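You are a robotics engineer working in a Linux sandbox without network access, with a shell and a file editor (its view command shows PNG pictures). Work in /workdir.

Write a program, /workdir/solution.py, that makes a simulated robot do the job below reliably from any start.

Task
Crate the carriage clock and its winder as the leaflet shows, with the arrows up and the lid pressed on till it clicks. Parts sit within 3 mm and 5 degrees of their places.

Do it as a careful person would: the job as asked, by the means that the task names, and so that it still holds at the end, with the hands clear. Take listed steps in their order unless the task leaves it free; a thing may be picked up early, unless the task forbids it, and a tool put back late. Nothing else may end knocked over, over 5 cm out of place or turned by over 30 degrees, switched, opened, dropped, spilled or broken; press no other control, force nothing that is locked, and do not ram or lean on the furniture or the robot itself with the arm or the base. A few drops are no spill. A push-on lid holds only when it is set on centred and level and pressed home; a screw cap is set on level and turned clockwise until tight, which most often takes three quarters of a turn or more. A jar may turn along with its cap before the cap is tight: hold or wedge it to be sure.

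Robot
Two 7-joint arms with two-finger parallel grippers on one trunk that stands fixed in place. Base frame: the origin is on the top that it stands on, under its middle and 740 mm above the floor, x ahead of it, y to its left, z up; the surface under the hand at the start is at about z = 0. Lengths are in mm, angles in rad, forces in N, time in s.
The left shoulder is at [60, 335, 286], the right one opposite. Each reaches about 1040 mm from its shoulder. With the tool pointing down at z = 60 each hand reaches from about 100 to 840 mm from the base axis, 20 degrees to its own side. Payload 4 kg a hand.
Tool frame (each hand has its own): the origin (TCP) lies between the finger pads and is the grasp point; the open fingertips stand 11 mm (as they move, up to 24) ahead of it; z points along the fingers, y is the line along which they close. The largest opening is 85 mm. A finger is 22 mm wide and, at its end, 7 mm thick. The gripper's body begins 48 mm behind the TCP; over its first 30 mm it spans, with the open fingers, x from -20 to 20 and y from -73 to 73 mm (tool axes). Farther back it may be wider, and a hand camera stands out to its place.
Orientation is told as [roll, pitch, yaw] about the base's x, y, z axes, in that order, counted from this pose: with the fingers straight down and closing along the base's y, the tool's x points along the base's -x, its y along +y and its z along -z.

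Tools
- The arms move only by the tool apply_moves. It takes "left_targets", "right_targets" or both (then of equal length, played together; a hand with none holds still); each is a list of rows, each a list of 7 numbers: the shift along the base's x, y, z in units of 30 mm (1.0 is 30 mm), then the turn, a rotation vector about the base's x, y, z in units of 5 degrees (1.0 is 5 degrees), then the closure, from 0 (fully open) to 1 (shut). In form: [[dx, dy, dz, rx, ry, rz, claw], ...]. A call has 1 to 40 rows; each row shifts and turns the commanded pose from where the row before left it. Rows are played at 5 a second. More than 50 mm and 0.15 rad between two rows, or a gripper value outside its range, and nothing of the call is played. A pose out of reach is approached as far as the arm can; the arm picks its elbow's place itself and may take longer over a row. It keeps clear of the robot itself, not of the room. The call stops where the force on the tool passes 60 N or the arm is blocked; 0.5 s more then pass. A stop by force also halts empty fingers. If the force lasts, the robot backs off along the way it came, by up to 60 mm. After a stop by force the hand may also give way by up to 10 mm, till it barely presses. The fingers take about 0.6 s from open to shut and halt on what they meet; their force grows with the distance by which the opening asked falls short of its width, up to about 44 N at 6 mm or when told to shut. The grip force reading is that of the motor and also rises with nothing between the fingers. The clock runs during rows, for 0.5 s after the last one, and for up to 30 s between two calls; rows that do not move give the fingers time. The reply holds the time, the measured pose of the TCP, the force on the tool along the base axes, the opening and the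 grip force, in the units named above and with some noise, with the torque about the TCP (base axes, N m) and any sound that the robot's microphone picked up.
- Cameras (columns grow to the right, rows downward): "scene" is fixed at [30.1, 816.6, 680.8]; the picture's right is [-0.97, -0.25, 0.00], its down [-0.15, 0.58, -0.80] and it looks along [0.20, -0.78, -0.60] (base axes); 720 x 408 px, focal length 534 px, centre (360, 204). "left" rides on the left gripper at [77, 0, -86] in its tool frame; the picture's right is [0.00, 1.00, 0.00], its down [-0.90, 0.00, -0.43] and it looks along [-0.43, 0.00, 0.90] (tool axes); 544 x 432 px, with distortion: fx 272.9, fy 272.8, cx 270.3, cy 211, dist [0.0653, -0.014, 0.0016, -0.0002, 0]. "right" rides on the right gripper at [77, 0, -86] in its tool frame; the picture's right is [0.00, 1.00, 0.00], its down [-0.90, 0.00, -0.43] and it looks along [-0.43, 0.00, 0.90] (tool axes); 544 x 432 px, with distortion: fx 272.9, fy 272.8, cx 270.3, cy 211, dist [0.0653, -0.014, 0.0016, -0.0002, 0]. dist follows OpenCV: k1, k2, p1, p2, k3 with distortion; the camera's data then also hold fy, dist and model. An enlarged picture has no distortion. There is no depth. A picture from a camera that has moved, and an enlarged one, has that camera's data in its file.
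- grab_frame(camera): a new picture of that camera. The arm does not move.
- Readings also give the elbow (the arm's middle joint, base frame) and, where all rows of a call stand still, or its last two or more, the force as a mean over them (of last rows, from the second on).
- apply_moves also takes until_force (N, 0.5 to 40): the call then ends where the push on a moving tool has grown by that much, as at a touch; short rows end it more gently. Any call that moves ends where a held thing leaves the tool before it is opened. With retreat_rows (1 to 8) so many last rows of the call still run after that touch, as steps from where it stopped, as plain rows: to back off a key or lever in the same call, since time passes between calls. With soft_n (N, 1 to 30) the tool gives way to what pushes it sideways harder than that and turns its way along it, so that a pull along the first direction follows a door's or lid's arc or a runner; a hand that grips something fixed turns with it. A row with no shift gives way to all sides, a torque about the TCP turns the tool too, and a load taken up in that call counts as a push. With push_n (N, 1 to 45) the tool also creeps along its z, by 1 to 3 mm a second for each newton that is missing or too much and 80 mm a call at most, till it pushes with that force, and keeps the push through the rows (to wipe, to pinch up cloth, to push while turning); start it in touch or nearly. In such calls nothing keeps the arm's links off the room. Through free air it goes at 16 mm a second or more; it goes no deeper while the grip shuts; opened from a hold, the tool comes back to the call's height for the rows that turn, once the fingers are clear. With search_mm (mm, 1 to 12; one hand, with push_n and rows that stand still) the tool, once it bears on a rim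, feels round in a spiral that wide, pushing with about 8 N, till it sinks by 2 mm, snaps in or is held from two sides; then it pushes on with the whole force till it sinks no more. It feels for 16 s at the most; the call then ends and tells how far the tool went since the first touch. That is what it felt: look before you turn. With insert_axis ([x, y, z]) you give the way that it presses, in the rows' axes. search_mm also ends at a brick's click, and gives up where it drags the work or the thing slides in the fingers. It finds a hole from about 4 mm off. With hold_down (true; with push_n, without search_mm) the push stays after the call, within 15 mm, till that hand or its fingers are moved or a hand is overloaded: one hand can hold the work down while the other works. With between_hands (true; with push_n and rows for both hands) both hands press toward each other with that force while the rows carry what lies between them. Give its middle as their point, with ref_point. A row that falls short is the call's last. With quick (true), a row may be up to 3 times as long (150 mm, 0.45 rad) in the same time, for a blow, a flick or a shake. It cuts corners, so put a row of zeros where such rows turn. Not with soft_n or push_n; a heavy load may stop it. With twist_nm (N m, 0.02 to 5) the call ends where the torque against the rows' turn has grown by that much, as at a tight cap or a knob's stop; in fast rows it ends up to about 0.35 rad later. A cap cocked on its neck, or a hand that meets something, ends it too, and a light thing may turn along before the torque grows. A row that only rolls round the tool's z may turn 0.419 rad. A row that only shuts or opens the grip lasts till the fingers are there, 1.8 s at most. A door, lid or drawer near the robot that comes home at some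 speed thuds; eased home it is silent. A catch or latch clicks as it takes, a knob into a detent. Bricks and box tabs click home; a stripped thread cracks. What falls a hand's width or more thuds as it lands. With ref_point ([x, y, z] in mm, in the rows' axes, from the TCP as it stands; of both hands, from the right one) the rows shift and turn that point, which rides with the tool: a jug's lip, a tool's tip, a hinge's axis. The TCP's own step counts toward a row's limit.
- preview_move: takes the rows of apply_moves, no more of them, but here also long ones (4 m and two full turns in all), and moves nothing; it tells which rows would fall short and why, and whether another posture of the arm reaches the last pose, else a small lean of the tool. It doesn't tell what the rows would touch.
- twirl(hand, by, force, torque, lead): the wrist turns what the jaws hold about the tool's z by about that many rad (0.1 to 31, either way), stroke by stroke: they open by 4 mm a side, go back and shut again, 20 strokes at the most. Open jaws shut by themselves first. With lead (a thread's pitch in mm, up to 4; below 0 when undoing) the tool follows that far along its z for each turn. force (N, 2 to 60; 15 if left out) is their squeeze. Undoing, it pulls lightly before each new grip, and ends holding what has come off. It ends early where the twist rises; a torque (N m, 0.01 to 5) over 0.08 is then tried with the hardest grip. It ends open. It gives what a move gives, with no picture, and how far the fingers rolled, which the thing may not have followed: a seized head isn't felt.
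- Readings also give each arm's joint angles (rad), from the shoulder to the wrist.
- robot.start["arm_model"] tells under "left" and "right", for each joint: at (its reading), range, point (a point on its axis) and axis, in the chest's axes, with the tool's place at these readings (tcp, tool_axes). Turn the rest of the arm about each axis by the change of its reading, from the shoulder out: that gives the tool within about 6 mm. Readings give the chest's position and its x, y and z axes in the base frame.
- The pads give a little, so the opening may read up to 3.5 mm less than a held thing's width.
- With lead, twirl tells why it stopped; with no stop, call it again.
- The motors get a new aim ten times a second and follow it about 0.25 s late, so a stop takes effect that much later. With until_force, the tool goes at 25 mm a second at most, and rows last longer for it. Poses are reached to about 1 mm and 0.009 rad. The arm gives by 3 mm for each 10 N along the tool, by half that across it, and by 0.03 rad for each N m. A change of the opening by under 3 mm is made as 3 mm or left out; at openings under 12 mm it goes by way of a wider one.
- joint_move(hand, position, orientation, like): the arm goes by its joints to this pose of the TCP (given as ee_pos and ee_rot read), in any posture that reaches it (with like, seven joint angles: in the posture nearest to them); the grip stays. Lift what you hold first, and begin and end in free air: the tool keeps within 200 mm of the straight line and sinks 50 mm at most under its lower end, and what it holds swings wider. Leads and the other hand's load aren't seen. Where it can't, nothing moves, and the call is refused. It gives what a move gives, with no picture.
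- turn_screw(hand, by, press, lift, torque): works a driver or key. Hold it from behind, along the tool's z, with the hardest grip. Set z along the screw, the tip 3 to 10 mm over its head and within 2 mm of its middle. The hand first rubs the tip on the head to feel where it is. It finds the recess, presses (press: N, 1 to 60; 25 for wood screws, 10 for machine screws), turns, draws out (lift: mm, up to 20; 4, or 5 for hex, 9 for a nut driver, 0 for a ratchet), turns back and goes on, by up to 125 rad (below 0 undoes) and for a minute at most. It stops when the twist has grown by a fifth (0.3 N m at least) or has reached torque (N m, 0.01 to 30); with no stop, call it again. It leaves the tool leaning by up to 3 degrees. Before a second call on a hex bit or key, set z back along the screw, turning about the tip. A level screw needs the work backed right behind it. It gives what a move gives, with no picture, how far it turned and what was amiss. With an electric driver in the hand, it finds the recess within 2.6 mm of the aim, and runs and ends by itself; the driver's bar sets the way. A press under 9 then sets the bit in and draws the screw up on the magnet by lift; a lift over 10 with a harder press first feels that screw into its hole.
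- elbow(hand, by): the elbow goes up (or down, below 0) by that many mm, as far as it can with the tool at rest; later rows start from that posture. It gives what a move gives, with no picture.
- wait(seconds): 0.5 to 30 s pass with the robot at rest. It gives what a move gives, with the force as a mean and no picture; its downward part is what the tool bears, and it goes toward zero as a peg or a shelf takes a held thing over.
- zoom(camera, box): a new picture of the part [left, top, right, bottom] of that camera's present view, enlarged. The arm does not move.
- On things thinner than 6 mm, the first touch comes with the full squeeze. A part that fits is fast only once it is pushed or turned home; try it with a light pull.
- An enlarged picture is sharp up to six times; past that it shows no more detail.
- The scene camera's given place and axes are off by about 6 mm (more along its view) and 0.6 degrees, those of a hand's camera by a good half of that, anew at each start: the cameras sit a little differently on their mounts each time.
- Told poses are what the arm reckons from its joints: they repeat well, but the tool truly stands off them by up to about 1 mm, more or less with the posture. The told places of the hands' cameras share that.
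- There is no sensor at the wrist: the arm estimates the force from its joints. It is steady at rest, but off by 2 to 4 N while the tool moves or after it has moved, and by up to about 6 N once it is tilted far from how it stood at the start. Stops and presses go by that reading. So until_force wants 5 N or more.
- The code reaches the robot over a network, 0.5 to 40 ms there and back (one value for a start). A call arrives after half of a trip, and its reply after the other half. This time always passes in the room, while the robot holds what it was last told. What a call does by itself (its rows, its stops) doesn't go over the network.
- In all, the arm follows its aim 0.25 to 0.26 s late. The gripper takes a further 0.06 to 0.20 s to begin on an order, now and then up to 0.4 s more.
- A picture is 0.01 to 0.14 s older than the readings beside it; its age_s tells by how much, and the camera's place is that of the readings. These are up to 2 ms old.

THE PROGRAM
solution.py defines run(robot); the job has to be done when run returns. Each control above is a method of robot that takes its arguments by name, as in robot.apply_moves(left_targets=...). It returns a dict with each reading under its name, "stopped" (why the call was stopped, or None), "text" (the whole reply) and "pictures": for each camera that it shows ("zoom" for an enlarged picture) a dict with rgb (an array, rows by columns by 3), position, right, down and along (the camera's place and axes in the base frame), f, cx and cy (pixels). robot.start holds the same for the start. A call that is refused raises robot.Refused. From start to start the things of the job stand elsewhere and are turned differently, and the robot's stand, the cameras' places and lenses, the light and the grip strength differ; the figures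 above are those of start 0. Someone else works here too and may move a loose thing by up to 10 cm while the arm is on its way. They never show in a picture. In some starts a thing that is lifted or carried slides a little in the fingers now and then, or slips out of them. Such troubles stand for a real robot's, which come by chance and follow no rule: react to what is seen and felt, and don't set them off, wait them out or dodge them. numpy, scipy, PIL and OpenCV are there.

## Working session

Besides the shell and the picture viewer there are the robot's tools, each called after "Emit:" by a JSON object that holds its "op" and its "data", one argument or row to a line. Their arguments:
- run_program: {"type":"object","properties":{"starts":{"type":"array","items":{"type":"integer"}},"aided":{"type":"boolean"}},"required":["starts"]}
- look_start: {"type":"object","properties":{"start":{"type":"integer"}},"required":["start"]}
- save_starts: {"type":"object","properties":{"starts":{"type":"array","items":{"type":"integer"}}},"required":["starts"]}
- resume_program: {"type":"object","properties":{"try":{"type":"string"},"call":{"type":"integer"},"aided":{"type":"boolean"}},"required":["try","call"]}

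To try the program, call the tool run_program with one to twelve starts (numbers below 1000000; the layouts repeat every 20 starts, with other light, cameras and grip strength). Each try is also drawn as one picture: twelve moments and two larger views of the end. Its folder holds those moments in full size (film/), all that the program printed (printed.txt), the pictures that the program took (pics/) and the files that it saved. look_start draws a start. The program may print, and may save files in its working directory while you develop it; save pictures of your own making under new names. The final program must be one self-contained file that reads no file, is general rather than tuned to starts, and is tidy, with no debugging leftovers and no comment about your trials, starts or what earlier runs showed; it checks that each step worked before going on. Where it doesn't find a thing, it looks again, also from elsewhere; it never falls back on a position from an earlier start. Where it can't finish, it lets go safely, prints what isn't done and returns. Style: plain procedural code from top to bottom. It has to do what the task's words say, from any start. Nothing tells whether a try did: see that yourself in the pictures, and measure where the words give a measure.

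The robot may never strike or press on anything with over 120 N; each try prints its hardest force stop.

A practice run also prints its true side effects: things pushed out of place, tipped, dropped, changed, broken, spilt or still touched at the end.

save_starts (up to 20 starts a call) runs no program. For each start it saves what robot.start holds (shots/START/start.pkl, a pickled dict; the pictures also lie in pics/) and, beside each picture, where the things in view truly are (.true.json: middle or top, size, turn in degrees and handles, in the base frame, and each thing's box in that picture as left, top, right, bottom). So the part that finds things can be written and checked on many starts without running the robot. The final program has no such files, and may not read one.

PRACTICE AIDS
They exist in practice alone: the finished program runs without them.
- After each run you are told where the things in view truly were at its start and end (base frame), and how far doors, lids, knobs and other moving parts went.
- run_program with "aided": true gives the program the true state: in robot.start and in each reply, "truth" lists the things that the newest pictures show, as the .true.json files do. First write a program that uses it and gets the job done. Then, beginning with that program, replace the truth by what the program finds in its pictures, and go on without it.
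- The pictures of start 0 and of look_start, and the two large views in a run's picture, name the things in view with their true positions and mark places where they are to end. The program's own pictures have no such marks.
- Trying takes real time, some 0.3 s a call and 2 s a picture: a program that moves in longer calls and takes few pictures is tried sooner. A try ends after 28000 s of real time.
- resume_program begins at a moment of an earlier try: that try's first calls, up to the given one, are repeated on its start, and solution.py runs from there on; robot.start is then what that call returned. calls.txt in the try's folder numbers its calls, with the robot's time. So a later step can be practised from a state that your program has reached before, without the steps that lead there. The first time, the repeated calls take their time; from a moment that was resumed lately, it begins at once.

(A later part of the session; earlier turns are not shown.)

```bash
cd /workdir; cat dev/ef_find.py dev/f_look.py
```

```text
# ---------------------------------------------------------------- finding things

def clues(view, tint, blockers):
    """A reduced copy of a view with maps of its edges by direction, of a tint, and of the blockers' depths."""
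    scale = min((view['at'][2, 3] - 20) / view['f'], 1)
    rgb = cv2.GaussianBlur(cv2.resize(view['rgb'], None, fx=scale, fy=scale, interpolation=cv2.INTER_AREA), (0, 0), 0.7)
    small = dict(view, rgb=rgb, f=view['f'] * scale, centre=(view['centre'] + 0.5) * scale - 0.5)
    down, across = np.gradient(rgb, axis=(0, 1)) / (cv2.blur(rgb.mean(2), (5, 5))[..., None] + 30)
    slopes = [np.linalg.norm(np.cos(a) * down - np.sin(a) * across, axis=2) for a in np.arange(8) * np.pi / 8]
    contrast = np.maximum(slopes - np.roll(slopes, 4, 0) * 1.5, 0)
    small['edges'] = (contrast / (contrast + 0.06)).astype(np.float32)
    red, green, blue = np.log(rgb + 4).transpose(2, 0, 1)
    lustre = rgb.mean(2) / (cv2.morphologyEx(cv2.medianBlur(rgb.mean(2), 5), cv2.MORPH_OPEN, np.ones((91, 91))) + 10)
    tinted = np.all([(low < v) & (v < high) for v, (low, high) in zip((red - green, blue - green, lustre), tint)], axis=0)
    tinted = cv2.morphologyEx(tinted.astype(np.uint8), cv2.MORPH_OPEN, np.ones((2, 2)))
    small['tinted'] = cv2.morphologyEx(tinted, cv2.MORPH_CLOSE, np.ones((41, 41)))
    rays = rays_of(small, np.mgrid[:rgb.shape[1]:4, :rgb.shape[0]:4].T + 1.5)
    depth = reach_of(view['at'][:3, 3], rays.reshape(-1, 3), np.vstack([blockers, view['hand']]))
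    small['depth'] = cv2.erode(depth.reshape(rays.shape[:2]), np.ones((3, 3)))
    return small


def rays_of(view, pixels):
    return np.insert((pixels - view['centre']) / view['f'], 2, 1, axis=-1) @ view['at'][:3, :3].T


def likeness(views, shape, frames, blur):
    """How much better than chance the views show a shape's edges and tint at each of some poses."""
    edges = shape['edges'][np.random.default_rng(0).permutation(len(shape['edges']))[:90]].astype(np.float32)
    total = np.zeros(len(frames))
    for view in views:
        local = (inverse(view['at']) @ frames).astype(np.float32)
        points, one, two = (local[:, :3, :3] @ edges[:, k:k + 3].T for k in (0, 3, 6))
        points += local[:, :3, 3:]
        facing = np.minimum((points * one).sum(1), (points * two).sum(1)) < 0
        along = local[:, :3, :3] @ np.cross(edges[:, 3:6], edges[:, 6:9]).T
        along = along[:, :2] * points[:, 2:] - points[:, :2] * along[:, 2:]
        direction = np.rint(np.arctan2(along[:, 1], along[:, 0]) * 8 / np.pi).astype(int) % 8
        strength = np.array([cv2.GaussianBlur(cv2.dilate(v, np.ones((2 * int(blur) + 1,) * 2)), (0, 0), blur) for v in view['edges']])
        for spots, weight in ((points, 1), (0.8 * points + 0.2 * local[:, :3, 3:], 0.5)):
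            pixels = view['f'] * spots[:, :2] / np.maximum(spots[:, 2:], 1) + view['centre'][:, None] + 0.5
            column, row = (np.clip(pixels[:, k], 0, view['rgb'].shape[1 - k] - 1).astype(int) for k in (0, 1))
            seen = facing & (np.abs(pixels - np.stack([column, row], 1)).max(1) < 1) & (spots[:, 2] > 50)
            seen &= spots[:, 2] < view['depth'][row // 4, column // 4]
            values = strength[direction, row, column] - 0.3 if weight == 1 else view['tinted'][row, column] - 0.6
            total += weight * (values * seen).sum(1) / np.maximum(facing.sum(1), 1)
    return total


def resting(shape, frames):
    """Poses shifted up or down so that the shape rests on the bench, on the mat or on the mat's edge."""
    share = np.mgrid[-1:1:9j, -1:1:9j, -1:1:9j].reshape(3, -1).T
    share = share[(np.abs(share) == 1).sum(1) > 1] * shape['size'] / 2
    points = (inverse(state['crate']) @ frames if state['crate'] is not None else frames)[:, :3] @ np.insert(share, 3, 1, 1).T
    on_mat = (np.abs(points[:, :2]) < np.array(BOARD[3:5])[:, None]).all(1) | (state['crate'] is None)
    frames = frames.copy()
    frames[:, 2, 3] += (MAT * on_mat - points[:, 2]).max(1)
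    return frames


def scatter_over(views, shape, rest, chance):
    """Poses of a shape, lying in a given way, wherever the views show its tint."""
    frames = [np.zeros((0, 4, 4))]
    for view in views:
        pixels = np.argwhere(view['tinted'])[:, ::-1]
        rays, eye = rays_of(view, pixels), view['at'][:3, 3]
        rays = rays[(rays[:, 2] < -0.3) & (eye[2] + view['depth'][tuple(pixels.T[::-1] // 4)] * rays[:, 2] < 45)]
        if len(rays) > 30:
            rays = chance.choice(rays, min(2 * len(rays), 9000))
            seeds = np.tile(rest, (len(rays), 1, 1))
            seeds[:, :3, :3] = turn(np.outer(chance.uniform(0, 2 * np.pi, len(rays)), Z)) @ rest[:3, :3]
            seeds[:, :3, 3] = eye + rays * (MAT + 0.7 * np.abs(rest[2, :3]) @ shape['size'] - eye[2]) / rays[:, 2:]
            frames.append(resting(shape, seeds))
    return np.concatenate(frames)


def search(views, shape, blockers):
    """The likeliest pose of a loose thing in some views, and its likeness."""
    chance, small = np.random.default_rng(0), [clues(view, shape['tint'], blockers) for view in views]
    found = []
    for rest in shape['rests']:
        frames = scatter_over(small, shape, rest, chance)
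        if not len(frames):
            return pose(), 0
        for blur, kept, jitter in ((4, 60, 1), (2.5, 30, 0.6), (1.5, 15, 0.3), (1, 5, 0.15), (0.7, 1, 0)):
            best = frames[np.argsort(-likeness(small, shape, frames, blur))[:kept]]
            frames = np.repeat(best, 1200 // kept, 0)
            frames[:, :3, :3] = turn(jitter * chance.normal(0, (0.06, 0.06, 0.13), (len(frames), 3))) @ frames[:, :3, :3]
            frames[:, :2, 3] += jitter * chance.normal(0, 6, (len(frames), 2))
            frames = np.concatenate([best, resting(shape, frames)])
        frame, support, _ = fit(views, shape, best[0], (3, 3, 2, 2, 2, 2), blockers)
        found.append((support, likeness(small, shape, frame[None], 0.7)[0] / len(views), frame))
    support, score, frame = max(found, key=lambda entry: entry[0] + entry[1])
    return frame, score * (support > 0.6)


# ---------------------------------------------------------------- looking

SURVEY = [(-290, 20), (-60, -110), (290, -60), (0, 90), (-460, 60), (-330, 190), (-260, -160), (440, 0), (160, -160)]


def camera_of(picture):
    return pose(picture['position'], np.c_[picture['right'], picture['down'], picture['along']])


def look(robot, hand, points=None):
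    """A picture by a hand's camera, enlarged round some points if any are given."""
    arm = state[hand]
    size = np.array(arm['lens']['rgb'].shape[1::-1])
    low, high = np.zeros(2), size
    if points is not None:
        pixels = project(dict(arm['lens'], at=arm['at'] @ arm['mount']), points)[0].clip(0, size)
        extent = size * np.clip(((np.ptp(pixels, axis=0) + 30) / size).max(), 1 / 6, 1)
        low = np.clip((pixels.min(0) + pixels.max(0) - extent) / 2, 0, size - extent)
        high = low + extent
    picture = robot.zoom(camera=hand, box=np.r_[low, high].astype(int).tolist())['pictures']['zoom']
    return dict(rgb=picture['rgb'].astype(np.float32), at=arm['at'] @ arm['mount'], f=picture['f'],
                centre=np.array([picture['cx'], picture['cy']]), hand=moved(arm['at'][None], gripper(arm['opening']))[0])


def finger_marks(half):
    """The edges of the open finger pads and of the pale strips beside them, in the tool frame."""
    lines = [((11, 1.45, -25), (11, 1.45, 4), X, -Y, 0, 10), ((11, 6.5, -25), (11, 6.5, -4), X, Y, 0, 8),
             ((11, 2, -26.5), (11, 5.5, -26.5), X, -Z, 0, 5), ((-11, 0, -24), (-11, 0, 3), -X, -Y, 0, 10),
             ((-5, 0, 11), (5, 0, 11), Z, -Y, 0, 5), ((11, 1, 11), (11, 5.5, 11), X, Z, 5, 5)]
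    edges = np.array([[*(point + half * Y), *one, *two, radius] for start, end, one, two, radius, count in lines
                      for point in np.linspace(start, end, count)])
    return dict(size=(22, 100, 38), solids=[(0, 0, -300, 1, 1, 1, 0)], edges=np.vstack([edges, edges * ([1, -1, 1] * 3 + [1])]))


def calibrate(robot, hand):
    """Finds how a hand's camera sits on its mount, from where it sees the open fingers. Returns whether it did."""
    arm = state[hand]
    view = dict(look(robot, hand, carry(arm['at'], [(11, 55, -28), (11, -55, -28), (-11, 0, -28), (11, 0, 11)])), hand=NOTHING)
    fits = [fit([view], finger_marks(arm['opening'] / 2), pose(offset * view['at'][:3, 2]) @ arm['at'],
                (3.5, 3.5, 3.5, 0.25, 0.25, 0.25), NOTHING, view['at']) for offset in (0, -4, 4, -8, 8, -12, 12)]
    tool, support, _ = max(fits, key=lambda result: result[1])
    if support > 0.85:
        arm['mount'] = inverse(tool) @ view['at']
    return support > 0.85


def corners_of(name, frame=None, margin=0):
    size = np.array(shape_of(name)['size']) / 2 + margin
    return carry(state['parts'][name] if frame is None else frame, list(itertools.product(*zip(-size, size))))


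def go_and_see(robot, points, distance, toward=Z, without=()):
    """Takes a camera to a plain view of some points, from a given side if it can. Returns the hand, or None."""
    middle, blockers, options = points.mean(0), things(without), []
    for hand in HANDS:
        tools = np.array([upright((0, 0, 0), yaw, pitch) for yaw in range(0, 360, 15) for pitch in (35, 20, 0, -15, -30)])
        cameras = tools @ state[hand]['mount']
        sights = cameras[:, :3, :3] @ unit(np.array([0, -0.25, 1]))
        tools[:, :3, 3] = middle - distance * sights - cameras[:, :3, 3]
        for tool, way in zip(*feasible(hand, tools, 20)):
            eye = (tool @ state[hand]['mount'])[:3, 3]
            hidden = np.mean(reach_of(eye, points - eye, blockers) < 0.97)
            astray = np.linalg.norm(unit(eye - middle) - toward)
            options.append((0.6 * way + 4 * astray + 3 * hidden + (hand != state['busy']), hand, tool))
    for _, hand, tool in sorted(options, key=lambda option: option[0])[:6]:
        take_turn(robot, hand)
        if travel(robot, hand, tool):
            return hand
    return None


def find_crate(robot):
    """Looks for the crate base, measures it from close by and enters the racked parts. Returns whether it did."""
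    shape = shape_of('base')
    for y in (0, -300, 300, -550, 550, -150, 150):
        hand = go_and_see(robot, np.array([(300.0, y, DECK)]), 430)
        frame, score = search([look(robot, hand)], shape, ROBOT) if hand else (None, 0)
        if score > 0.4:
            set_crate(frame)
            hand = go_and_see(robot, corners_of('base')[1::2], 260, without=['base'])
            if hand:
                view = look(robot, hand, corners_of('base', margin=10))
                frame, support, _ = fit([view], shape, state['parts']['base'], (4, 4, 0.7, 0.15, 0.15, 1.5), NOTHING)
                if support > 0.7:
                    set_crate(frame)
                    return True
            state.update(crate=None, parts={})
    return False


def set_crate(base):
    crate = pose((*base[:2, 3], 0)) @ spin(yaw_of(base) % 180 - 180)
    state.update(crate=crate, leaflet=placed(crate @ LEAFLET, [box((0, 0, 0), (600, 12, 300))]))
    state['parts'] = {name: crate @ rack for name, (*_, rack) in PARTS.items() if rack is not None}
    state['parts']['base'] = crate @ PARTS['base'][1]


def find_leaflet(views):
    """Narrows the room kept for the leaflet down to where the views show it."""
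    shape, small = KINDS['leaflet'], [clues(view, GREY, NOTHING) for view in views]
    frames = np.array([state['crate'] @ pose((x, y, 0)) @ LEAFLET for x in range(-160, 160, 4) for y in range(-12, 13, 4)])
    frame, support, _ = fit(views, shape, frames[np.argmax(likeness(small, shape, frames, 2))], (4, 4, 1, 1, 0.2, 1), NOTHING)
    if support > 0.5:
        state['leaflet'] = placed(frame, [box((0, 0, 0), (430, 12, 300))])


def survey(robot, names, around=None):
    """Looks over the bench, nearest places first, till some loose things have been seen. Returns the views."""
    spots = [carry(state['crate'], (x, y, 30)) for x, y in SURVEY]
    if around is not None:
        spots = [np.r_[around[:2], 30]] + sorted(spots, key=lambda spot: np.linalg.norm(spot - around))
    best, views = dict.fromkeys(names, 0.15), []
    for name in names:
        state['parts'].pop(name, None)
    while spots and min(best.values()) < 0.4:
        hand = go_and_see(robot, spots.pop(0)[None], 400)
        if hand is None:
            continue
        views.append(look(robot, hand))
        for name in [name for name in names if best[name] < 0.4]:
            frame, score = search(views[-1:], shape_of(name), things([name]))
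            if score > best[name]:
                best[name], state['parts'][name] = score, frame
                if score < 0.4:
                    spots.insert(0, frame[:3, 3])
    return views


def right_way_round(views, name, frame):
    """Of the poses that look alike but for a part's mark, the one that shows it; None if none does."""
    shape, blockers, found = shape_of(name), things([name]), []
    for twin in shape['twins']:
        turned, body, _ = fit(views, shape, frame @ twin, (1.5, 1.5, 1.5, 0.7, 0.7, 0.7), blockers)
        facing = [view for view in views if unit(view['at'][:3, 3] - turned[:3, 3]) @ turned[:3, 2] > 0.45]
        _, mark, count = fit(facing, shape['mark'], turned, (0.4, 0.4, 0.4, 0.3, 0.3, 0.3), blockers)
        found.append((body * mark * min(count / 40, 1), turned))
    support, frame = max(found, key=lambda entry: entry[0])
    return frame if support > 0.6 else None


def inspect(robot, name):
    """Measures a loose thing from two or more sides. Returns whether it is now known."""
    shape, frame, views = shape_of(name), state['parts'][name], []
    level = unit(frame[:3, :3].T[np.argsort(np.abs(frame[2, :3]) - 0.2 * np.array([1, 0, 2]))[:2]] * (1, 1, 0))
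    for side in (level[0], -level[0], level[1], -level[1]):
        hand = go_and_see(robot, corners_of(name), 150 + max(shape['size']), unit(Z + 0.7 * side), [name])
        if hand:
            views.append(look(robot, hand, corners_of(name, margin=25)))
        if len(views) > 1:
            frame, score = search(views, shape, things([name]))
            if score < 0.25:
                return False
            frame = right_way_round(views, name, frame) if 'mark' in shape else frame
            if frame is not None:
                state['parts'][name] = frame
                return True
    return False


def locate(robot, name, around):
    """Finds a loose thing afresh, beginning where it was. Returns whether it did."""
    for _ in range(3):
        if name in state['parts'] and inspect(robot, name):
            return True
        survey(robot, [name], around)
    return False


def begin(robot):
    state.clear()
    state.update(crate=None, parts={}, busy=None, **{hand: dict(load=None, closure=0.0) for hand in HANDS})
    note(robot.start)
    for hand in HANDS:
        picture = robot.start['pictures'][hand]
        state[hand].update(mount=inverse(state[hand]['at']) @ camera_of(picture),
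                           lens=dict(rgb=picture['rgb'], f=picture['f'], centre=np.array([picture['cx'], picture['cy']])))
```

```bash
cd /workdir; cat dev/g_plan.py dev/h_work.py; cat dev/x_log.py; cat dev/lg; cat dev/mk.sh
```

```text
# ---------------------------------------------------------------- choosing a grasp

@functools.cache
def grasps(kind, askew):
    """Ways to hold a part, grouped by width: the tool's poses in the part's frame and what each costs."""
    shape, groups, found = KINDS[kind], {}, []
    for rank, (axis, width, point) in enumerate(shape['holds']):
        for angle, flip in itertools.product(range(-180, 180, 15), SIDES):
            ahead = turn(np.radians(angle) * axis) @ np.cross(axis, Y if axis[0] else X)
            tool = pose(point - ahead * (fingertip(width) - 10), np.c_[np.cross(flip * axis, ahead), flip * axis, ahead])
            groups.setdefault(width, []).append((tool, 0.15 * rank))
    for width, group in groups.items():
        tools, costs = (np.array(column) for column in zip(*group))
        clear = clearance(tools, gripper(width + 4), placed(pose(), shape['hull'])) > 1
        found.append((width, tools[clear] @ spin(askew, X), costs[clear]))
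    return found


def slant(tools):
    return np.degrees(np.arccos(np.clip(-tools[..., 2, 2], -1, 1)))


def choices(name, start, goals, steepest=55, askew=0):
    """Ways to take a part from a pose to one of some goals, best first, as (hand, grasp, width, opening, goal)."""
    world, around, found = obstacles([name]), obstacles([name], floor=False), []
    goals, depth, short = np.reshape(goals, (-1, 4, 4)), shape_of(name)['depth'], shape_of(name).get('short', 0)
    for (width, tools, costs), hand in itertools.product(grasps(PARTS[name][0], askew), HANDS):
        keep = (slant(start @ tools) < 58) & (slant(goals[:, None] @ tools) < steepest).any(0)
        for back, up in ((0, 0), (55, 0), (0, 45)):
            keep[keep] = arm_fits(hand, raised(backed(start @ tools[keep], back), up), world)
        keep[keep] = clearance(start @ tools[keep], gripper(width), world, 2) > 1
        tools, costs, picks = tools[keep], costs[keep], start @ tools[keep]
        openings = np.minimum(width + np.array([22, 14, 8 + abs(askew) / 2]), STROKE)
        room = np.array([np.min([clearance(backed(picks, back), gripper(opening), around, 8) for back in (0, 25, 55)], axis=0)
                         for opening in openings])
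        crowding = (8 - room) / 4 + [[0], [0.4], [0.7]] + 100 * (room < 2)
        joints, margin = posture(hand, picks)
        costs = costs + crowding.min(0) + slant(picks) / 25 + 3 * np.maximum(0.5 - margin, 0) + 0.5 * (hand != state['busy'])
        costs += 0.1 * np.abs(joints[:, 6] - state[hand]['joints'][6])

        puts = raised(goals[:, None] @ tools, short)
        keep = (costs < 100) & (slant(puts) < steepest)
        for back, up in ((0, 0), (45, 0), (0, depth - short + 25)):
            keep[keep] = arm_fits(hand, raised(backed(puts[keep], back), up), world)
        for back in (0, 20, 45):
            keep[keep] = clearance(backed(puts[keep], back), gripper(width + 8), world, 2) > 1
        (ends, margin), (goal, tool) = posture(hand, puts[keep]), np.nonzero(keep)
        totals = costs[tool] + slant(puts[keep]) / 10 + 3 * np.maximum(0.5 - margin, 0) + 0.1 * np.abs(ends - joints[tool]).max(1)
        totals += 8 * np.maximum(puts[keep][:, 2, 0], 0) * (width < 30)       # the camera would look down on it end on
        found += [(total, hand, tools[t], width, openings[crowding[:, t].argmin()], goals[g]) for total, g, t in zip(totals, goal, tool)]
    return [entry[1:] for entry in sorted(found, key=lambda entry: entry[0])]


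def free_spots(name, attitude):
    """Poses in which a part could be set down on the roomiest places of the mat."""
    places = carry(state['crate'], [(x, y, 60) for x in range(-380, 400, 20) for y in range(-100, 120, 20)])
    room = distances(places, things([name])).min(1) - np.linalg.norm(shape_of(name)['size'][:2]) / 2
    merit = np.where(room > 15, room.clip(0, 45) - 0.03 * np.linalg.norm(places - state['crate'][:3, 3], axis=1), -np.inf)
    spots = []
    while len(spots) < 24 and merit.max() > -np.inf:
        place = places[merit.argmax()]
        spots += [pose(place) @ spin(yaw) @ attitude for yaw in range(0, 360, 45)]
        merit[np.linalg.norm(places - place, axis=1) < 150] = -np.inf
    return resting(shape_of(name), np.reshape(spots, (-1, 4, 4)))


def plan(name):
    """The ways to put a part in its place and True; failing those, ways to a better starting point and False."""
    shape, here = shape_of(name), state['parts'][name]
    stands = shape['rests'][0] is UPRIGHT[0]
    goals = state['crate'] @ PARTS[name][1] @ np.array(shape['alike'])
    standing = free_spots(name, pose()) if stands else []
    for askew in (0, 12, -12):
        found = choices(name, here, goals, 33 if stands else 55, askew)
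        if found:
            return found, True
        found = choices(name, here, standing, askew=askew)
        if found:
            return found, False
    axis = np.argmax(np.abs(here[2, :3]))
    level = pose(axes=Rotation.align_vectors([Z], [np.eye(3)[axis] * np.sign(here[2, axis])])[0].as_matrix())
    return choices(name, here, [spot for spot in free_spots(name, level) if choices(name, spot, standing)]), False


# ---------------------------------------------------------------- taking and placing

def refit(views, name, spread, pivot=None, shape=None):
    """Corrects a part's pose from some views, searching wider if need be. Returns whether they show it."""
    for wide in (1, 3):
        frame, support, count = fit(views, shape or shape_of(name), state['parts'][name], wide * np.array(spread),
                                    things([name]), pivot)
        if support > 0.7 and count > 20:
            state['parts'][name] = frame
            return True
    return False


def see_load(robot, hand):
    """Measures how a part sits in the fingers. Returns the view, or None if it isn't seen there."""
    arm = state[hand]
    view, shape = look(robot, hand, corners_of(arm['load'], margin=10)), shape_of(arm['load'])
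    if 'soft' in shape:
        squash = 1 - np.abs(arm['grip'][1, :3]).round() * (arm['width'] - arm['opening']) / shape['size']
        shape = model(shape['size'], np.array(shape['solids']) * (*squash, *squash, 1))
    if not refit([view], arm['load'], (1.5, 0.7, 1.5, 1, 2, 1), arm['at'], shape):
        return None
    arm['grip'] = inverse(arm['at']) @ state['parts'][arm['load']]
    return view


def see_site(robot, hand, name, site, spread, views=()):
    """The crate's frame as the parts that a part goes into show it; the given one if they can't be seen."""
    _, place, mates, _ = PARTS[name]
    solids = [(*carry(PARTS[mate][1], solid[:3]), *solid[3:]) for mate in mates for solid in shape_of(mate)['solids']]
    mouth = raised(site @ place, shape_of(name)['depth'])
    view = look(robot, hand, corners_of(name, mouth, 25)[::2])
    frame, support, count = fit([view, *views], model((60, 60, 60), solids), site, (spread, spread, 0.7, 0.15, 0.15, spread / 2),
                                things(mates), pose(corners_of(name, mouth)[::2].mean(0)))
    return frame if support > 0.6 and count > 20 else site


def holding(hand):
    arm = state[hand]
    return bool(arm['load']) and arm['opening'] > STROKE * (1 - arm['closure']) + 0.8


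def let_go(robot, hand):
    """Opens the fingers a little and draws them back."""
    arm = state[hand]
    arm['load'] = None
    set_fingers(robot, hand, min(arm['width'] + 8, STROKE))
    shift_hand(robot, hand, backed(arm['at'], 45), step=12)


def pick(robot, name, hand, grasp, width):
    """Takes a part that lies before the open fingers and lifts it. Returns whether it is held."""
    arm, tool = state[hand], state['parts'][name] @ grasp
    arm['width'] = width
    steer(robot, hand, backed(tool, 32))
    if shift_hand(robot, hand, tool, step=4, until_force=12)['stopped']:
        shift_hand(robot, hand, backed(tool, 55))
        return False
    set_fingers(robot, hand, max(width - 10, 0))
    arm.update(load=name, grip=inverse(grasp))
    if holding(hand) and arm['opening'] < width + 4:
        stopped = shift_hand(robot, hand, raised(arm['at'], 45), step=8)['stopped']
        if not stopped and holding(hand):
            return True
    let_go(robot, hand)
    return False


def lower(robot, hand, height, step, force):
    """Lowers what is held till its middle is at a height or it meets something. Returns how far above that it is."""
    arm = state[hand]
    shift_hand(robot, hand, raised(arm['at'], height - (arm['at'] @ arm['grip'])[2, 3]), step=step, until_force=force)
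    return (arm['at'] @ arm['grip'])[2, 3] - height


def set_down(robot, hand, goal):
    """Sets what is held down on a free spot."""
    arm = state[hand]
    see_load(robot, hand)
    shift_hand(robot, hand, raised(goal, 8) @ inverse(arm['grip']), step=8)
    lower(robot, hand, goal[2, 3] - 5, 1.2, 8)


def insert(robot, hand, site, alike):
    """Lines what is held up with its place and lowers it in. Returns whether it went all the way."""
    arm, name = state[hand], state[hand]['load']
    depth, short = shape_of(name)['depth'], shape_of(name).get('short', 0)
    foot = -Z * shape_of(name)['size'][2] / 2
    for attempt, offset in enumerate(PROBES):
        for height in (10, 6) if attempt == 0 else (6,):
            view = see_load(robot, hand)
            if view is None:
                return False
            site = see_site(robot, hand, name, site, 1.5 if height == 10 else 0.5, [view])
            goal = site @ pose((*offset, 0)) @ PARTS[name][1] @ alike
            steer(robot, hand, raised(goal, depth + height - 3) @ inverse(arm['grip']), carry(arm['grip'], foot))
        if lower(robot, hand, goal[2, 3] + depth - 5, 1, 8) < 2:
            if depth - short > 10:
                lower(robot, hand, goal[2, 3] + short + 4, 4, 12)
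            if lower(robot, hand, goal[2, 3] + (short or -3), 1, 10) < 5:
                return True
        if not holding(hand):
            return False
        shift_hand(robot, hand, raised(arm['at'], goal[2, 3] + depth + 8 - state['parts'][name][2, 3]), step=8)
    return False


PROBES = [(0, 0)] + [(r * np.cos(a), r * np.sin(a)) for r, count in ((0.6, 6), (1.3, 8)) for a in np.arange(count) * 2 * np.pi / count]


def in_place(name, site):
    """Whether a part sits where the leaflet wants it."""
    errors = [apart(state['parts'][name], site @ PARTS[name][1] @ alike) for alike in shape_of(name)['alike']]
    return any(shift < 4.5 and angle < 5 for shift, angle in errors)


def move_part(robot, name):
    """One attempt at taking a part to its place, or to a better starting point.

    Returns 'placed', 'again' (its pose is known), 'lost' (it has to be looked for) or 'stuck'.
    """
    options, final = plan(name)
    shape, site, here = shape_of(name), state['crate'], state['parts'][name]
    for hand, grasp, width, opening, goal in options[:24:3]:
        take_turn(robot, hand)
        alike = inverse(state['crate'] @ PARTS[name][1]) @ goal
        hover = raised(goal, shape['depth'] * final + 20)
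        if final and shape['size'][1] > 30 and travel(robot, hand, hover @ grasp):
            set_fingers(robot, hand, STROKE)
            site = see_site(robot, hand, name, state['crate'], 2)
        set_fingers(robot, hand, opening)
        if travel(robot, hand, backed(here @ grasp, 55)):
            break
    else:
        return 'stuck'
    if not refit([look(robot, hand, corners_of(name, margin=15))], name, (2, 2, 1, 1.5, 1.5, 2.5)):
        return 'lost'
    if max(apart(here, state['parts'][name])) > 6:
        return 'again'
    if not pick(robot, name, hand, grasp, width):
        return 'lost'
    arm = state[hand]
    see_load(robot, hand)
    if not travel(robot, hand, hover @ inverse(arm['grip'])) or not holding(hand):
        return 'stuck'
    if not final:
        set_down(robot, hand, goal)
        let_go(robot, hand)
        return 'lost'
    if not insert(robot, hand, site, alike):
        return 'stuck'
    let_go(robot, hand)
    state['parts'][name] = raised(state['parts'][name], -shape.get('short', 0))
    view = look(robot, hand, corners_of(name, margin=25))
    if not refit([view], name, (1.5, 1.5, 1.5, 1.5, 1.5, 1.5)):
        return 'lost'
    return 'placed' if in_place(name, state['crate']) else 'again'


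def install(robot, name):
    """Puts a part in its place. Returns whether it is there."""
    outcome = 'lost' if PARTS[name][3] is None else 'again'
    for _ in range(10):
        if outcome == 'lost' and not locate(robot, name, state['parts'].get(name, state['crate'])[:3, 3]):
            return False
        outcome = move_part(robot, name)
        if outcome in ('placed', 'stuck'):
            break
    return outcome == 'placed'


def run(robot):
    begin(robot)
    draw_back(robot)
    for hand in HANDS:
        calibrate(robot, hand)
    if not find_crate(robot):
        print('Not done: the crate base was not found.')
        return
    find_leaflet(survey(robot, [name for name in PARTS if name not in state['parts']]))
    for name in list(PARTS)[1:]:
        if not install(robot, name):
            print('Not done:', name)
            return


# ======== development logging
import pickle, time
np.set_printoptions(precision=2,suppress=True,linewidth=200)
LOG=open('log.txt','w',buffering=1); CL={'n':0,'t':0,'v':0,'res':[]}
def brief(T): return np.r_[T[:3,3],Rotation.from_matrix(T[:3,:3]).as_euler('xyz',degrees=True)].round(2)
def loc(T): return brief(inverse(state['crate'])@T) if state.get('crate') is not None else brief(T)
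def log(*a): print(f"[{CL['n']} {CL['t']:.0f}]",*a,file=LOG)
class Spy:
    def __init__(s,r): s.r=r; s.start=r.start; s.Refused=r.Refused
    def __getattr__(s,k):
        def f(**kw):
            CL['n']+=1
            try: r=getattr(s.r,k)(**kw)
            except s.Refused as e: log('REFUSED',k,str(e)[:200]); raise
            CL['t']=r.get('t',CL['t'])
            if k!='zoom':
                h=kw.get('hand') or ('left' if 'left_targets' in kw else 'right')
                extra=[l[:150] for l in r['text'].split('\n') if l and not l.startswith(('left_','right_','chest','t:','left joints','right joints','stops so far','Played','played','Pictures','pictures'))]
                p=np.array(r[h+'_ee_pos']); p=carry(inverse(state['crate']),p) if state.get('crate') is not None else p
                log('   ',k[:5],h[0],p.round(1),'F',r[h+'_contact_force'],'o',r[h+'_opening'],{a:b for a,b in kw.items() if a in('until_force','push_n')} or '','STOP'*bool(r['stopped']),extra or '')
            return r
        return f
def wrap(name,show):
    f=globals()[name]
    def g(*a,**k):
        t=time.process_time(); r=f(*a,**k); m=show(r,*a,**k)
        if m is not None: log(name,m,f'{time.process_time()-t:.1f}s' if time.process_time()-t>1 else '')
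        return r
    globals()[name]=g
def _look(v,robot,hand,points=None):
    CL['v']+=1; v['id']=CL['v']
    q=dict(v,rgb=cv2.imencode('.jpg',v['rgb'].astype(np.uint8),[1,96,cv2.IMWRITE_JPEG_SAMPLING_FACTOR,cv2.IMWRITE_JPEG_SAMPLING_FACTOR_444])[1].ravel(),who=hand,state={k:({a:b for a,b in x.items() if a!='lens'} if k in HANDS else x) for k,x in state.items()})
    pickle.dump(q,open(f"v{CL['v']:03d}.pkl",'wb'))
wrap('look',_look)
FITS=[]
def _fit(r,views,shape,frame,spread,blockers,pivot=None):
    import sys
    who=sys._getframe(2).f_code.co_name
    if who in('search','<listcomp>','calibrate') or who=='right_way_round' and (r[1]<.45 or shape['size'][2]>5): return None
    FITS.append(dict(who=who,views=[v.get('id') for v in views],shape={k:shape[k] for k in('size','solids','edges')},frame=frame,spread=spread,blockers=blockers.astype(np.float32),pivot=pivot,result=r))
    return f"#{len(FITS)-1} {who} v{[v.get('id') for v in views]} sup {r[1]:.2f} n {r[2]} d {np.round(apart(frame,r[0]),2)} {loc(r[0])}"
wrap('fit',_fit)
wrap('search',lambda r,views,shape,b:f"{shape['size']} v{[v.get('id') for v in views]} {r[1]:.2f} {loc(r[0])}")
wrap('calibrate',lambda r,robot,hand:f"{hand} {r}")
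wrap('plan',lambda r,name:f"{name} n {len(r[0])} final {r[1]} "+(f"{r[0][0][0]} w {r[0][0][2]} o {r[0][0][3]} slant {slant(state['parts'][name]@r[0][0][1]):.0f}/{slant(r[0][0][4]@r[0][0][1]):.0f} goal {loc(r[0][0][4])}" if r[0] else ''))
wrap('travel',lambda r,*a:None if r else 'FAILED')
wrap('lower',lambda r,robot,hand,*a:f"left {r:.1f} part {loc(state[hand]['at']@state[hand]['grip'])}")
wrap('see_load',lambda r,robot,hand:f"grip {brief(state[hand]['grip'])}")
for _n in ('inspect','pick','insert'): wrap(_n,lambda r,*a:f"-> {r}")
def _mp(r,robot,name):
    CL['res'].append(name.replace('foam ','').replace(' panel','').replace('post ','p')+':'+r[0]); return f"{name} ==> {r}"
wrap('move_part',_mp)
_run=run
def run(robot):
    try: _run(Spy(robot))
    finally:
        pickle.dump(FITS,open('fits.pkl','wb')); print(' '.join(CL['res']),'t',round(CL['t']))
#!/bin/bash
# lg RUN [from-regex] [lines] [all]
f=$(ls -d /workdir/runs/$1*/log.txt | head -1)
if [ -n "$4" ]; then cat $f; else grep -v "^\[[0-9 ]*\]     \(joint\|apply\).* o [0-9.]* *\({[^}]*}\)\? *$" $f; fi | sed -n "/${2:-.}/,\$p" | sed 's/  */ /g; s/\[ /[/g; s/ \]/]/g; s/\. / /g' | cut -c1-190 | head -${3:-60}
#!/bin/bash
export LC_ALL=C; cd /workdir; cat dev/[a-h]*_*.py > /tmp/core.py; cat /tmp/core.py dev/y_off.py > /tmp/off.py; cat /tmp/core.py dev/x_log.py $1 > solution.py
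```

Emit:
{"op": "run_program", "data": {
  "starts": [40,42,49],
  "aided": true
}}

```text
start 40: the program ran to its end; ended at 481 s after 301 calls; force stops 0; side effects: none; picture: runs/018_start40/film.png
truly, at the start (base frame, mm): foam bed middle [290.0, 240.0, 29.0], turned -90.0 degrees; carriage clock middle [430.0, 413.0, 50.0], turned 91.0 degrees; clock winder middle [200.0, 375.0, 43.0], turned -90.0 degrees; foam cap middle [152.0, 8.0, 26.0], turned 36.0 degrees; corner post middle [385.0, 200.0, 78.0], turned -90.0 degrees; corner post middle [385.0, 265.0, 78.0], turned -90.0 degrees; corner post middle [385.0, 330.0, 78.0], turned -90.0 degrees; corner post middle [385.0, 395.0, 78.0], turned -90.0 degrees; long panel middle [400.0, -180.0, 61.0], turned -90.0 degrees; short panel middle [400.0, -325.0, 61.0], turned -90.0 degrees; long panel middle [345.0, -180.0, 61.0], turned -90.0 degrees; short panel middle [345.0, -325.0, 61.0], turned -90.0 degrees; crate lid middle [225.0, -333.0, 31.0], turned -139.0 degrees; crate leaflet middle [561.0, 32.0, 133.0], turned -92.0 degrees; crate base middle [285.0, 30.0, 37.0], turned -90.0 degrees; crate job board middle [285.0, 30.0, 15.0], turned -90.0 degrees
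truly, at the end (base frame, mm): foam bed middle [285.0, 31.0, 66.0], turned -90.0 degrees; carriage clock middle [298.0, 31.0, 98.0], turned -90.0 degrees; foam cap middle [152.0, 8.0, 26.0], turned 36.0 degrees; corner post middle [385.0, 200.0, 78.0], turned -90.0 degrees; corner post middle [385.0, 265.0, 78.0], turned -90.0 degrees; corner post middle [385.0, 330.0, 78.0], turned -90.0 degrees; corner post middle [385.0, 395.0, 78.0], turned -90.0 degrees; long panel middle [400.0, -180.0, 61.0], turned -90.0 degrees; short panel middle [400.0, -325.0, 61.0], turned -90.0 degrees; long panel middle [345.0, -180.0, 61.0], turned -90.0 degrees; short panel middle [345.0, -325.0, 61.0], turned -90.0 degrees; crate lid middle [225.0, -333.0, 31.0], turned -139.0 degrees; orange t-shirt middle [271.0, -571.0, 32.0], its own corners (two of the hem, then the upper outer ends) [[186.0, -585.0, 2.0], [263.0, -567.0, 1.0], [319.0, -669.0, 1.0], [214.0, -497.0, 1.0]], the middle of its top edge [361.0, -599.0, 2.0], 20% lying open; towel middle [272.0, 686.0, 21.0], its own corners [[236.0, 659.0, 3.0], [322.0, 581.0, 3.0], [301.0, 842.0, 5.0], [138.0, 687.0, 4.0]], 30% lying open
Not done: clock
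bed:p winder:p clock:l t 481

start 42: the program ran to its end; ended at 638 s after 444 calls; force stops 0; side effects: none; picture: runs/018_start42/film.png
truly, at the start (base frame, mm): foam bed middle [346.0, 306.0, 29.0], turned 126.0 degrees; carriage clock middle [485.0, 382.0, 50.0], turned -100.0 degrees; clock winder middle [250.0, 425.0, 43.0], turned -90.0 degrees; foam cap middle [197.0, 155.0, 26.0], turned 99.0 degrees; corner post middle [435.0, 250.0, 78.0], turned -90.0 degrees; corner post middle [435.0, 315.0, 78.0], turned -90.0 degrees; corner post middle [435.0, 380.0, 78.0], turned -90.0 degrees; corner post middle [435.0, 445.0, 78.0], turned -90.0 degrees; long panel middle [450.0, -130.0, 61.0], turned -90.0 degrees; short panel middle [450.0, -275.0, 61.0], turned -90.0 degrees; long panel middle [395.0, -130.0, 61.0], turned -90.0 degrees; short panel middle [395.0, -275.0, 61.0], turned -90.0 degrees; crate lid middle [239.0, -223.0, 31.0], turned -136.0 degrees; towel middle [322.0, 736.0, 21.0], its own corners [[286.0, 709.0, 3.0], [372.0, 631.0, 3.0], [351.0, 892.0, 5.0], [188.0, 737.0, 4.0]], 30% lying open; crate leaflet middle [615.0, 80.0, 133.0], turned -90.0 degrees; crate base middle [335.0, 80.0, 37.0], turned -90.0 degrees
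truly, at the end (base frame, mm): foam bed middle [334.0, 75.0, 72.0], turned -90.0 degrees; carriage clock middle [333.0, 78.0, 103.0], turned -90.0 degrees; clock winder middle [333.0, 31.0, 95.0], turned -90.0 degrees; foam cap middle [333.0, 72.0, 143.0], turned 92.0 degrees; corner post middle [435.0, 250.0, 78.0], turned -90.0 degrees; corner post middle [435.0, 315.0, 78.0], turned -90.0 degrees; corner post middle [435.0, 380.0, 78.0], turned -90.0 degrees; corner post middle [435.0, 445.0, 78.0], turned -90.0 degrees; long panel middle [450.0, -130.0, 61.0], turned -90.0 degrees; short panel middle [450.0, -275.0, 61.0], turned -90.0 degrees; long panel middle [395.0, -130.0, 61.0], turned -90.0 degrees; short panel middle [395.0, -275.0, 61.0], turned -90.0 degrees; crate lid middle [239.0, -223.0, 31.0], turned -135.0 degrees; orange t-shirt middle [321.0, -521.0, 32.0], its own corners (two of the hem, then the upper outer ends) [[236.0, -535.0, 2.0], [313.0, -517.0, 1.0], [369.0, -619.0, 1.0], [264.0, -447.0, 1.0]], the middle of its top edge [411.0, -549.0, 2.0], 20% lying open; towel middle [322.0, 736.0, 21.0], its own corners [[286.0, 709.0, 3.0], [372.0, 631.0, 3.0], [351.0, 892.0, 5.0], [188.0, 737.0, 4.0]], 30% lying open
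Not done: foam cap
bed:l bed:l bed:l bed:p winder:p clock:a clock:p cap:l t 638

start 49: the program ran to its end; ended at 419 s after 244 calls; force stops 0; side effects: none; picture: runs/018_start49/film.png
truly, at the start (base frame, mm): foam bed middle [269.0, 308.0, 29.0], turned -4.0 degrees; carriage clock middle [311.0, 415.0, 50.0], turned 90.0 degrees; clock winder middle [200.0, 475.0, 43.0], turned -90.0 degrees; foam cap middle [132.0, 84.0, 26.0], turned -104.0 degrees; corner post middle [385.0, 300.0, 78.0], turned -90.0 degrees; corner post middle [385.0, 365.0, 78.0], turned -90.0 degrees; corner post middle [385.0, 430.0, 78.0], turned -90.0 degrees; corner post middle [385.0, 495.0, 78.0], turned -90.0 degrees; long panel middle [400.0, -80.0, 61.0], turned -90.0 degrees; short panel middle [400.0, -225.0, 61.0], turned -90.0 degrees; long panel middle [345.0, -80.0, 61.0], turned -90.0 degrees; short panel middle [345.0, -225.0, 61.0], turned -90.0 degrees; crate lid middle [135.0, -178.0, 31.0], turned 20.0 degrees; crate base middle [285.0, 130.0, 37.0], turned -90.0 degrees; crate leaflet middle [562.0, 140.0, 133.0], turned -91.0 degrees; crate job board middle [285.0, 130.0, 15.0], turned -90.0 degrees
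truly, at the end (base frame, mm): foam bed middle [285.0, 131.0, 66.0], turned -90.0 degrees; carriage clock middle [297.0, 131.0, 98.0], turned -90.0 degrees; clock winder middle [288.0, 84.0, 88.0], turned -89.0 degrees; foam cap middle [132.0, 84.0, 26.0], turned -104.0 degrees; corner post middle [385.0, 300.0, 78.0], turned -90.0 degrees; corner post middle [385.0, 365.0, 78.0], turned -90.0 degrees; corner post middle [385.0, 430.0, 78.0], turned -90.0 degrees; corner post middle [385.0, 495.0, 78.0], turned -90.0 degrees; long panel middle [400.0, -80.0, 61.0], turned -90.0 degrees; short panel middle [400.0, -225.0, 61.0], turned -90.0 degrees; long panel middle [345.0, -80.0, 61.0], turned -90.0 degrees; short panel middle [345.0, -225.0, 61.0], turned -90.0 degrees; crate lid middle [135.0, -178.0, 31.0], turned 20.0 degrees; orange t-shirt middle [271.0, -470.0, 32.0], its own corners (two of the hem, then the upper outer ends) [[186.0, -485.0, 2.0], [263.0, -467.0, 1.0], [319.0, -569.0, 1.0], [214.0, -397.0, 1.0]], the middle of its top edge [361.0, -498.0, 2.0], 20% lying open; towel middle [272.0, 786.0, 21.0], its own corners [[236.0, 759.0, 3.0], [321.0, 681.0, 3.0], [300.0, 943.0, 5.0], [138.0, 787.0, 4.0]], 30% lying open
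Not done: clock
bed:p winder:p clock:l t 419
```

```bash
cd /workdir; dev/lg 018_start40 "winder ==>" 70 1
```

```text
[158 215] move_part winder ==> placed 1.2s
[159 220] joint r [451.9 -17.1 208.7] F [-0.2, 0.1, 1.1] o 11.9 
[160 222] joint r [632.8 -117.3 281.4] F [0.9, -1.5, -0.6] o 11.9 
[161 226] joint l [-488.5 145.1 137.3] F [-0.7, -0.8, 0.8] o 85.3 
[163 230] joint l [-432.1 101.4 210.2] F [1.3, -1.2, -0.3] o 85.3 
[164 231] joint l [-384.6 145.2 186.9] F [-0.4, 1.5, 1.2] o 85.3 
[165 231] search (62, 40, 72) v[40, 41] 0.45 [-384.48 144.38 49.69 0.43 2.38 1.14] 2.0s
[165 231] fit #32 right_way_round v[40, 41] sup 0.88 n 117 d [0.36 0.21] [-384.75 144.39 49.42 -0.47 -2.21 -178.89] 
[165 231] inspect -> True 2.5s
[165 231] plan clock n 11 final True left w 62 o 84.0 slant 2/0 goal [0 0 100 0 0 0.] 
[166 237] joint l [0.1 0.1 173.1] F [1.0, -0.7, 1.0] o 85.3 
[167 237] fit #33 see_site v[42] sup 0.89 n 282 d [1.76 0.2] [-1.12 1.2 -0.65 -0.15 -0.01 0.14] 
[168 237] apply l [-0 0.1 173.] F [1.0, -0.6, 0.9] o 85.3 
[169 243] joint l [-481.1 204.2 192.6] F [0.0, -0.6, 0.4] o 85.3 
[170 245] joint l [-380.2 143.1 137.] F [1.6, 0.2, 0.1] o 85.3 
[171 245] fit #34 refit v[43] sup 0.83 n 156 d [3.4 3.74] [-382.67 141.89 48.25 2.18 0.13 -178.17] 
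[172 246] apply l [-383.4 145 113.3] F [1.3, -0.3, 2.0] o 85.3 
[173 247] apply l [-382.8 144 113.1] F [0.6, -1.1, 1.8] o 85.3 
[174 248] apply l [-383.5 144.1 113.1] F [0.3, -0.6, 1.2] o 85.3 
[175 249] apply l [-382.2 144.6 113.1] F [0.1, -0.7, 1.4] o 85.3 
[176 250] apply l [-382.4 144.6 113.1] F [0.7, 0.0, 1.2] o 85.3 
[177 253] apply l [-382.9 142.8 80.2] F [2.4, -1.4, 1.8] o 85.3 {'until_force': 12} 
[178 254] apply l [-383.5 143 80.2] F [2.3, 0.2, 2.2] o 61.9 
[179 256] apply l [-383.1 142.9 124.6] F [1.0, -0.8, -3.8] o 61.9 
[179 256] pick -> True 
[180 256] fit #35 refit v[44] sup 0.89 n 137 d [0.85 0.94] [-383.05 141.08 92.39 3.03 0.45 -178.12] 
[180 256] see_load grip [-0.64 -0.16 32.26 -179.09 -0.17 -90.14] 
[181 260] joint l [-293.8 184.5 210.] F [1.0, 1.0, -2.5] o 61.9 
[182 264] joint l [-0.2 -0.3 272.7] F [1.0, -0.6, -2.8] o 61.9 
[183 265] joint l [-0.4 -0.4 171.9] F [0.8, -0.5, -1.9] o 61.9 
[184 265] fit #36 refit v[45] sup 0.92 n 138 d [0.62 0.36] [-0.28 0.08 139.11 -0.23 0.09 0.07] 
[184 265] see_load grip [-0.98 -0.07 32.78 -179.43 -0.26 -90.1] 
[185 265] fit #37 see_site v[46, 45] sup 0.80 n 326 d [0.28 0.03] [-1.3 1.33 -0.81 -0.16 -0.02 0.12] 
[186 266] apply l [-1.5 1 159.4] F [-0.4, 0.0, -0.8] o 61.9 
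[187 266] fit #38 refit v[47] sup 0.95 n 138 d [0.35 0.3] [-1.34 1.39 126.94 -0.13 -0.19 0.14] 
[187 266] see_load grip [-0.88 -0.12 32.45 -179.33 0.02 -90.16] 
[188 266] fit #39 see_site v[48, 47] sup 0.80 n 312 d [0.4 0.03] [-1.24 0.94 -0.76 -0.19 -0.03 0.1] 
[189 268] apply l [-1.8 1.2 154.8] F [0.1, 0.3, -1.1] o 61.9 
[190 269] apply l [-0.4 1.1 154.1] F [0.2, 1.0, -1.1] o 61.9 
[191 270] apply l [-1.7 1.6 155.3] F [-0.4, 0.8, -2.1] o 61.9 
[192 271] apply l [-1.4 0.2 153.8] F [0.2, 0.4, -2.0] o 61.9 
[193 273] apply l [-1.2 0.2 148.5] F [0.8, -0.3, 2.1] o 61.9 {'until_force': 8} 
[193 273] lower left 1.8 part [-1.13 0.49 116.04 -0.3 -0.02 0.13] 
[194 274] apply l [-1.3 0.5 139.7] F [-0.4, 1.3, 9.8] o 61.9 {'until_force': 12} 
[194 274] lower left 4.0 part [-1.3 0.6 107.24 -0.64 0.1 0.07] 
[195 277] apply l [-0.4 4.3 131.9] F [3.9, 1.6, 14.2] o 61.9 {'until_force': 10} 
[195 277] lower left 3.2 part [-0.08 4.69 99.44 -0.13 -0.31 0.08] 
[195 277] insert -> True 
[196 279] apply l [-0.5 5 134.2] F [-0.2, -0.1, 0.7] o 70.6 
[197 280] apply l [-1.6 2.2 169.1] F [1.0, -0.2, -0.4] o 70.6 
[198 280] fit #40 refit v[49] sup 0.61 n 150 d [4.7 0.71] [3.34 6.06 102.35 -0.6 0.16 0.35] 
[198 280] fit #41 refit v[49] sup 0.63 n 146 d [6.19 6.57] [5.07 5.69 102.73 0.01 5.89 2.27] 
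[198 280] move_part clock ==> lost 
[199 286] joint l [33.5 8.9 231.4] F [1.1, -0.7, 1.3] o 70.6 
[201 292] joint l [-33.5 0.6 230.4] F [-0.7, -1.5, 2.6] o 70.6 
[202 292] search (62, 40, 72) v[50, 51] 0.00 [62.4 25.25 61.56 -0.65 21.41 1.03] 
[202 292] inspect -> False 
[203 297] joint l [89.6 -51.9 316.9] F [2.0, -0.7, 0.2] o 70.6 
[204 297] search (62, 40, 72) v[52] 0.02 [183.59 85.13 54.11 -8.14 -6.4 115.81] 
[205 298] joint l [89.2 34.1 315.7] F [1.6, -1.0, 0.4] o 70.6 
[206 298] search (62, 40, 72) v[53] 0.03 [331.36 19.63 59.22 27.5 5.05 -137.89] 
[207 301] joint l [41.5 -141.8 316.4] F [0.8, 0.6, 0.6] o 70.6 
[208 301] search (62, 40, 72) v[54] 0.31 [0.94 53.38 56.43 29.03 3.54 2.43] 
[209 304] joint l [101.9 22.1 342.7] F [1.8, -0.8, 0.0] o 70.6 
[210 304] search (62, 40, 72) v[55] -0.00 [166.11 82.75 57.04 17.22 -3.67 -77.3] 
[211 306] joint l [124.5 -173 390.6] F [0.8, -0.4, 2.1] o 70.6 
[212 308] joint l [209.5 -253.9 316.] F [1.5, -0.9, 1.3] o 70.6 
[213 308] search (62, 40, 72) v[56] 0.05 [75.71 -20.89 51.16 -49.9 79.11 -140.98] 
[214 309] joint l [179.4 -251 322.7] F [1.0, -1.0, 1.1] o 70.6 
[215 312] joint l [-188.9 -10.9 316.] F [1.5, -0.6, 1.3] o 70.6 
```

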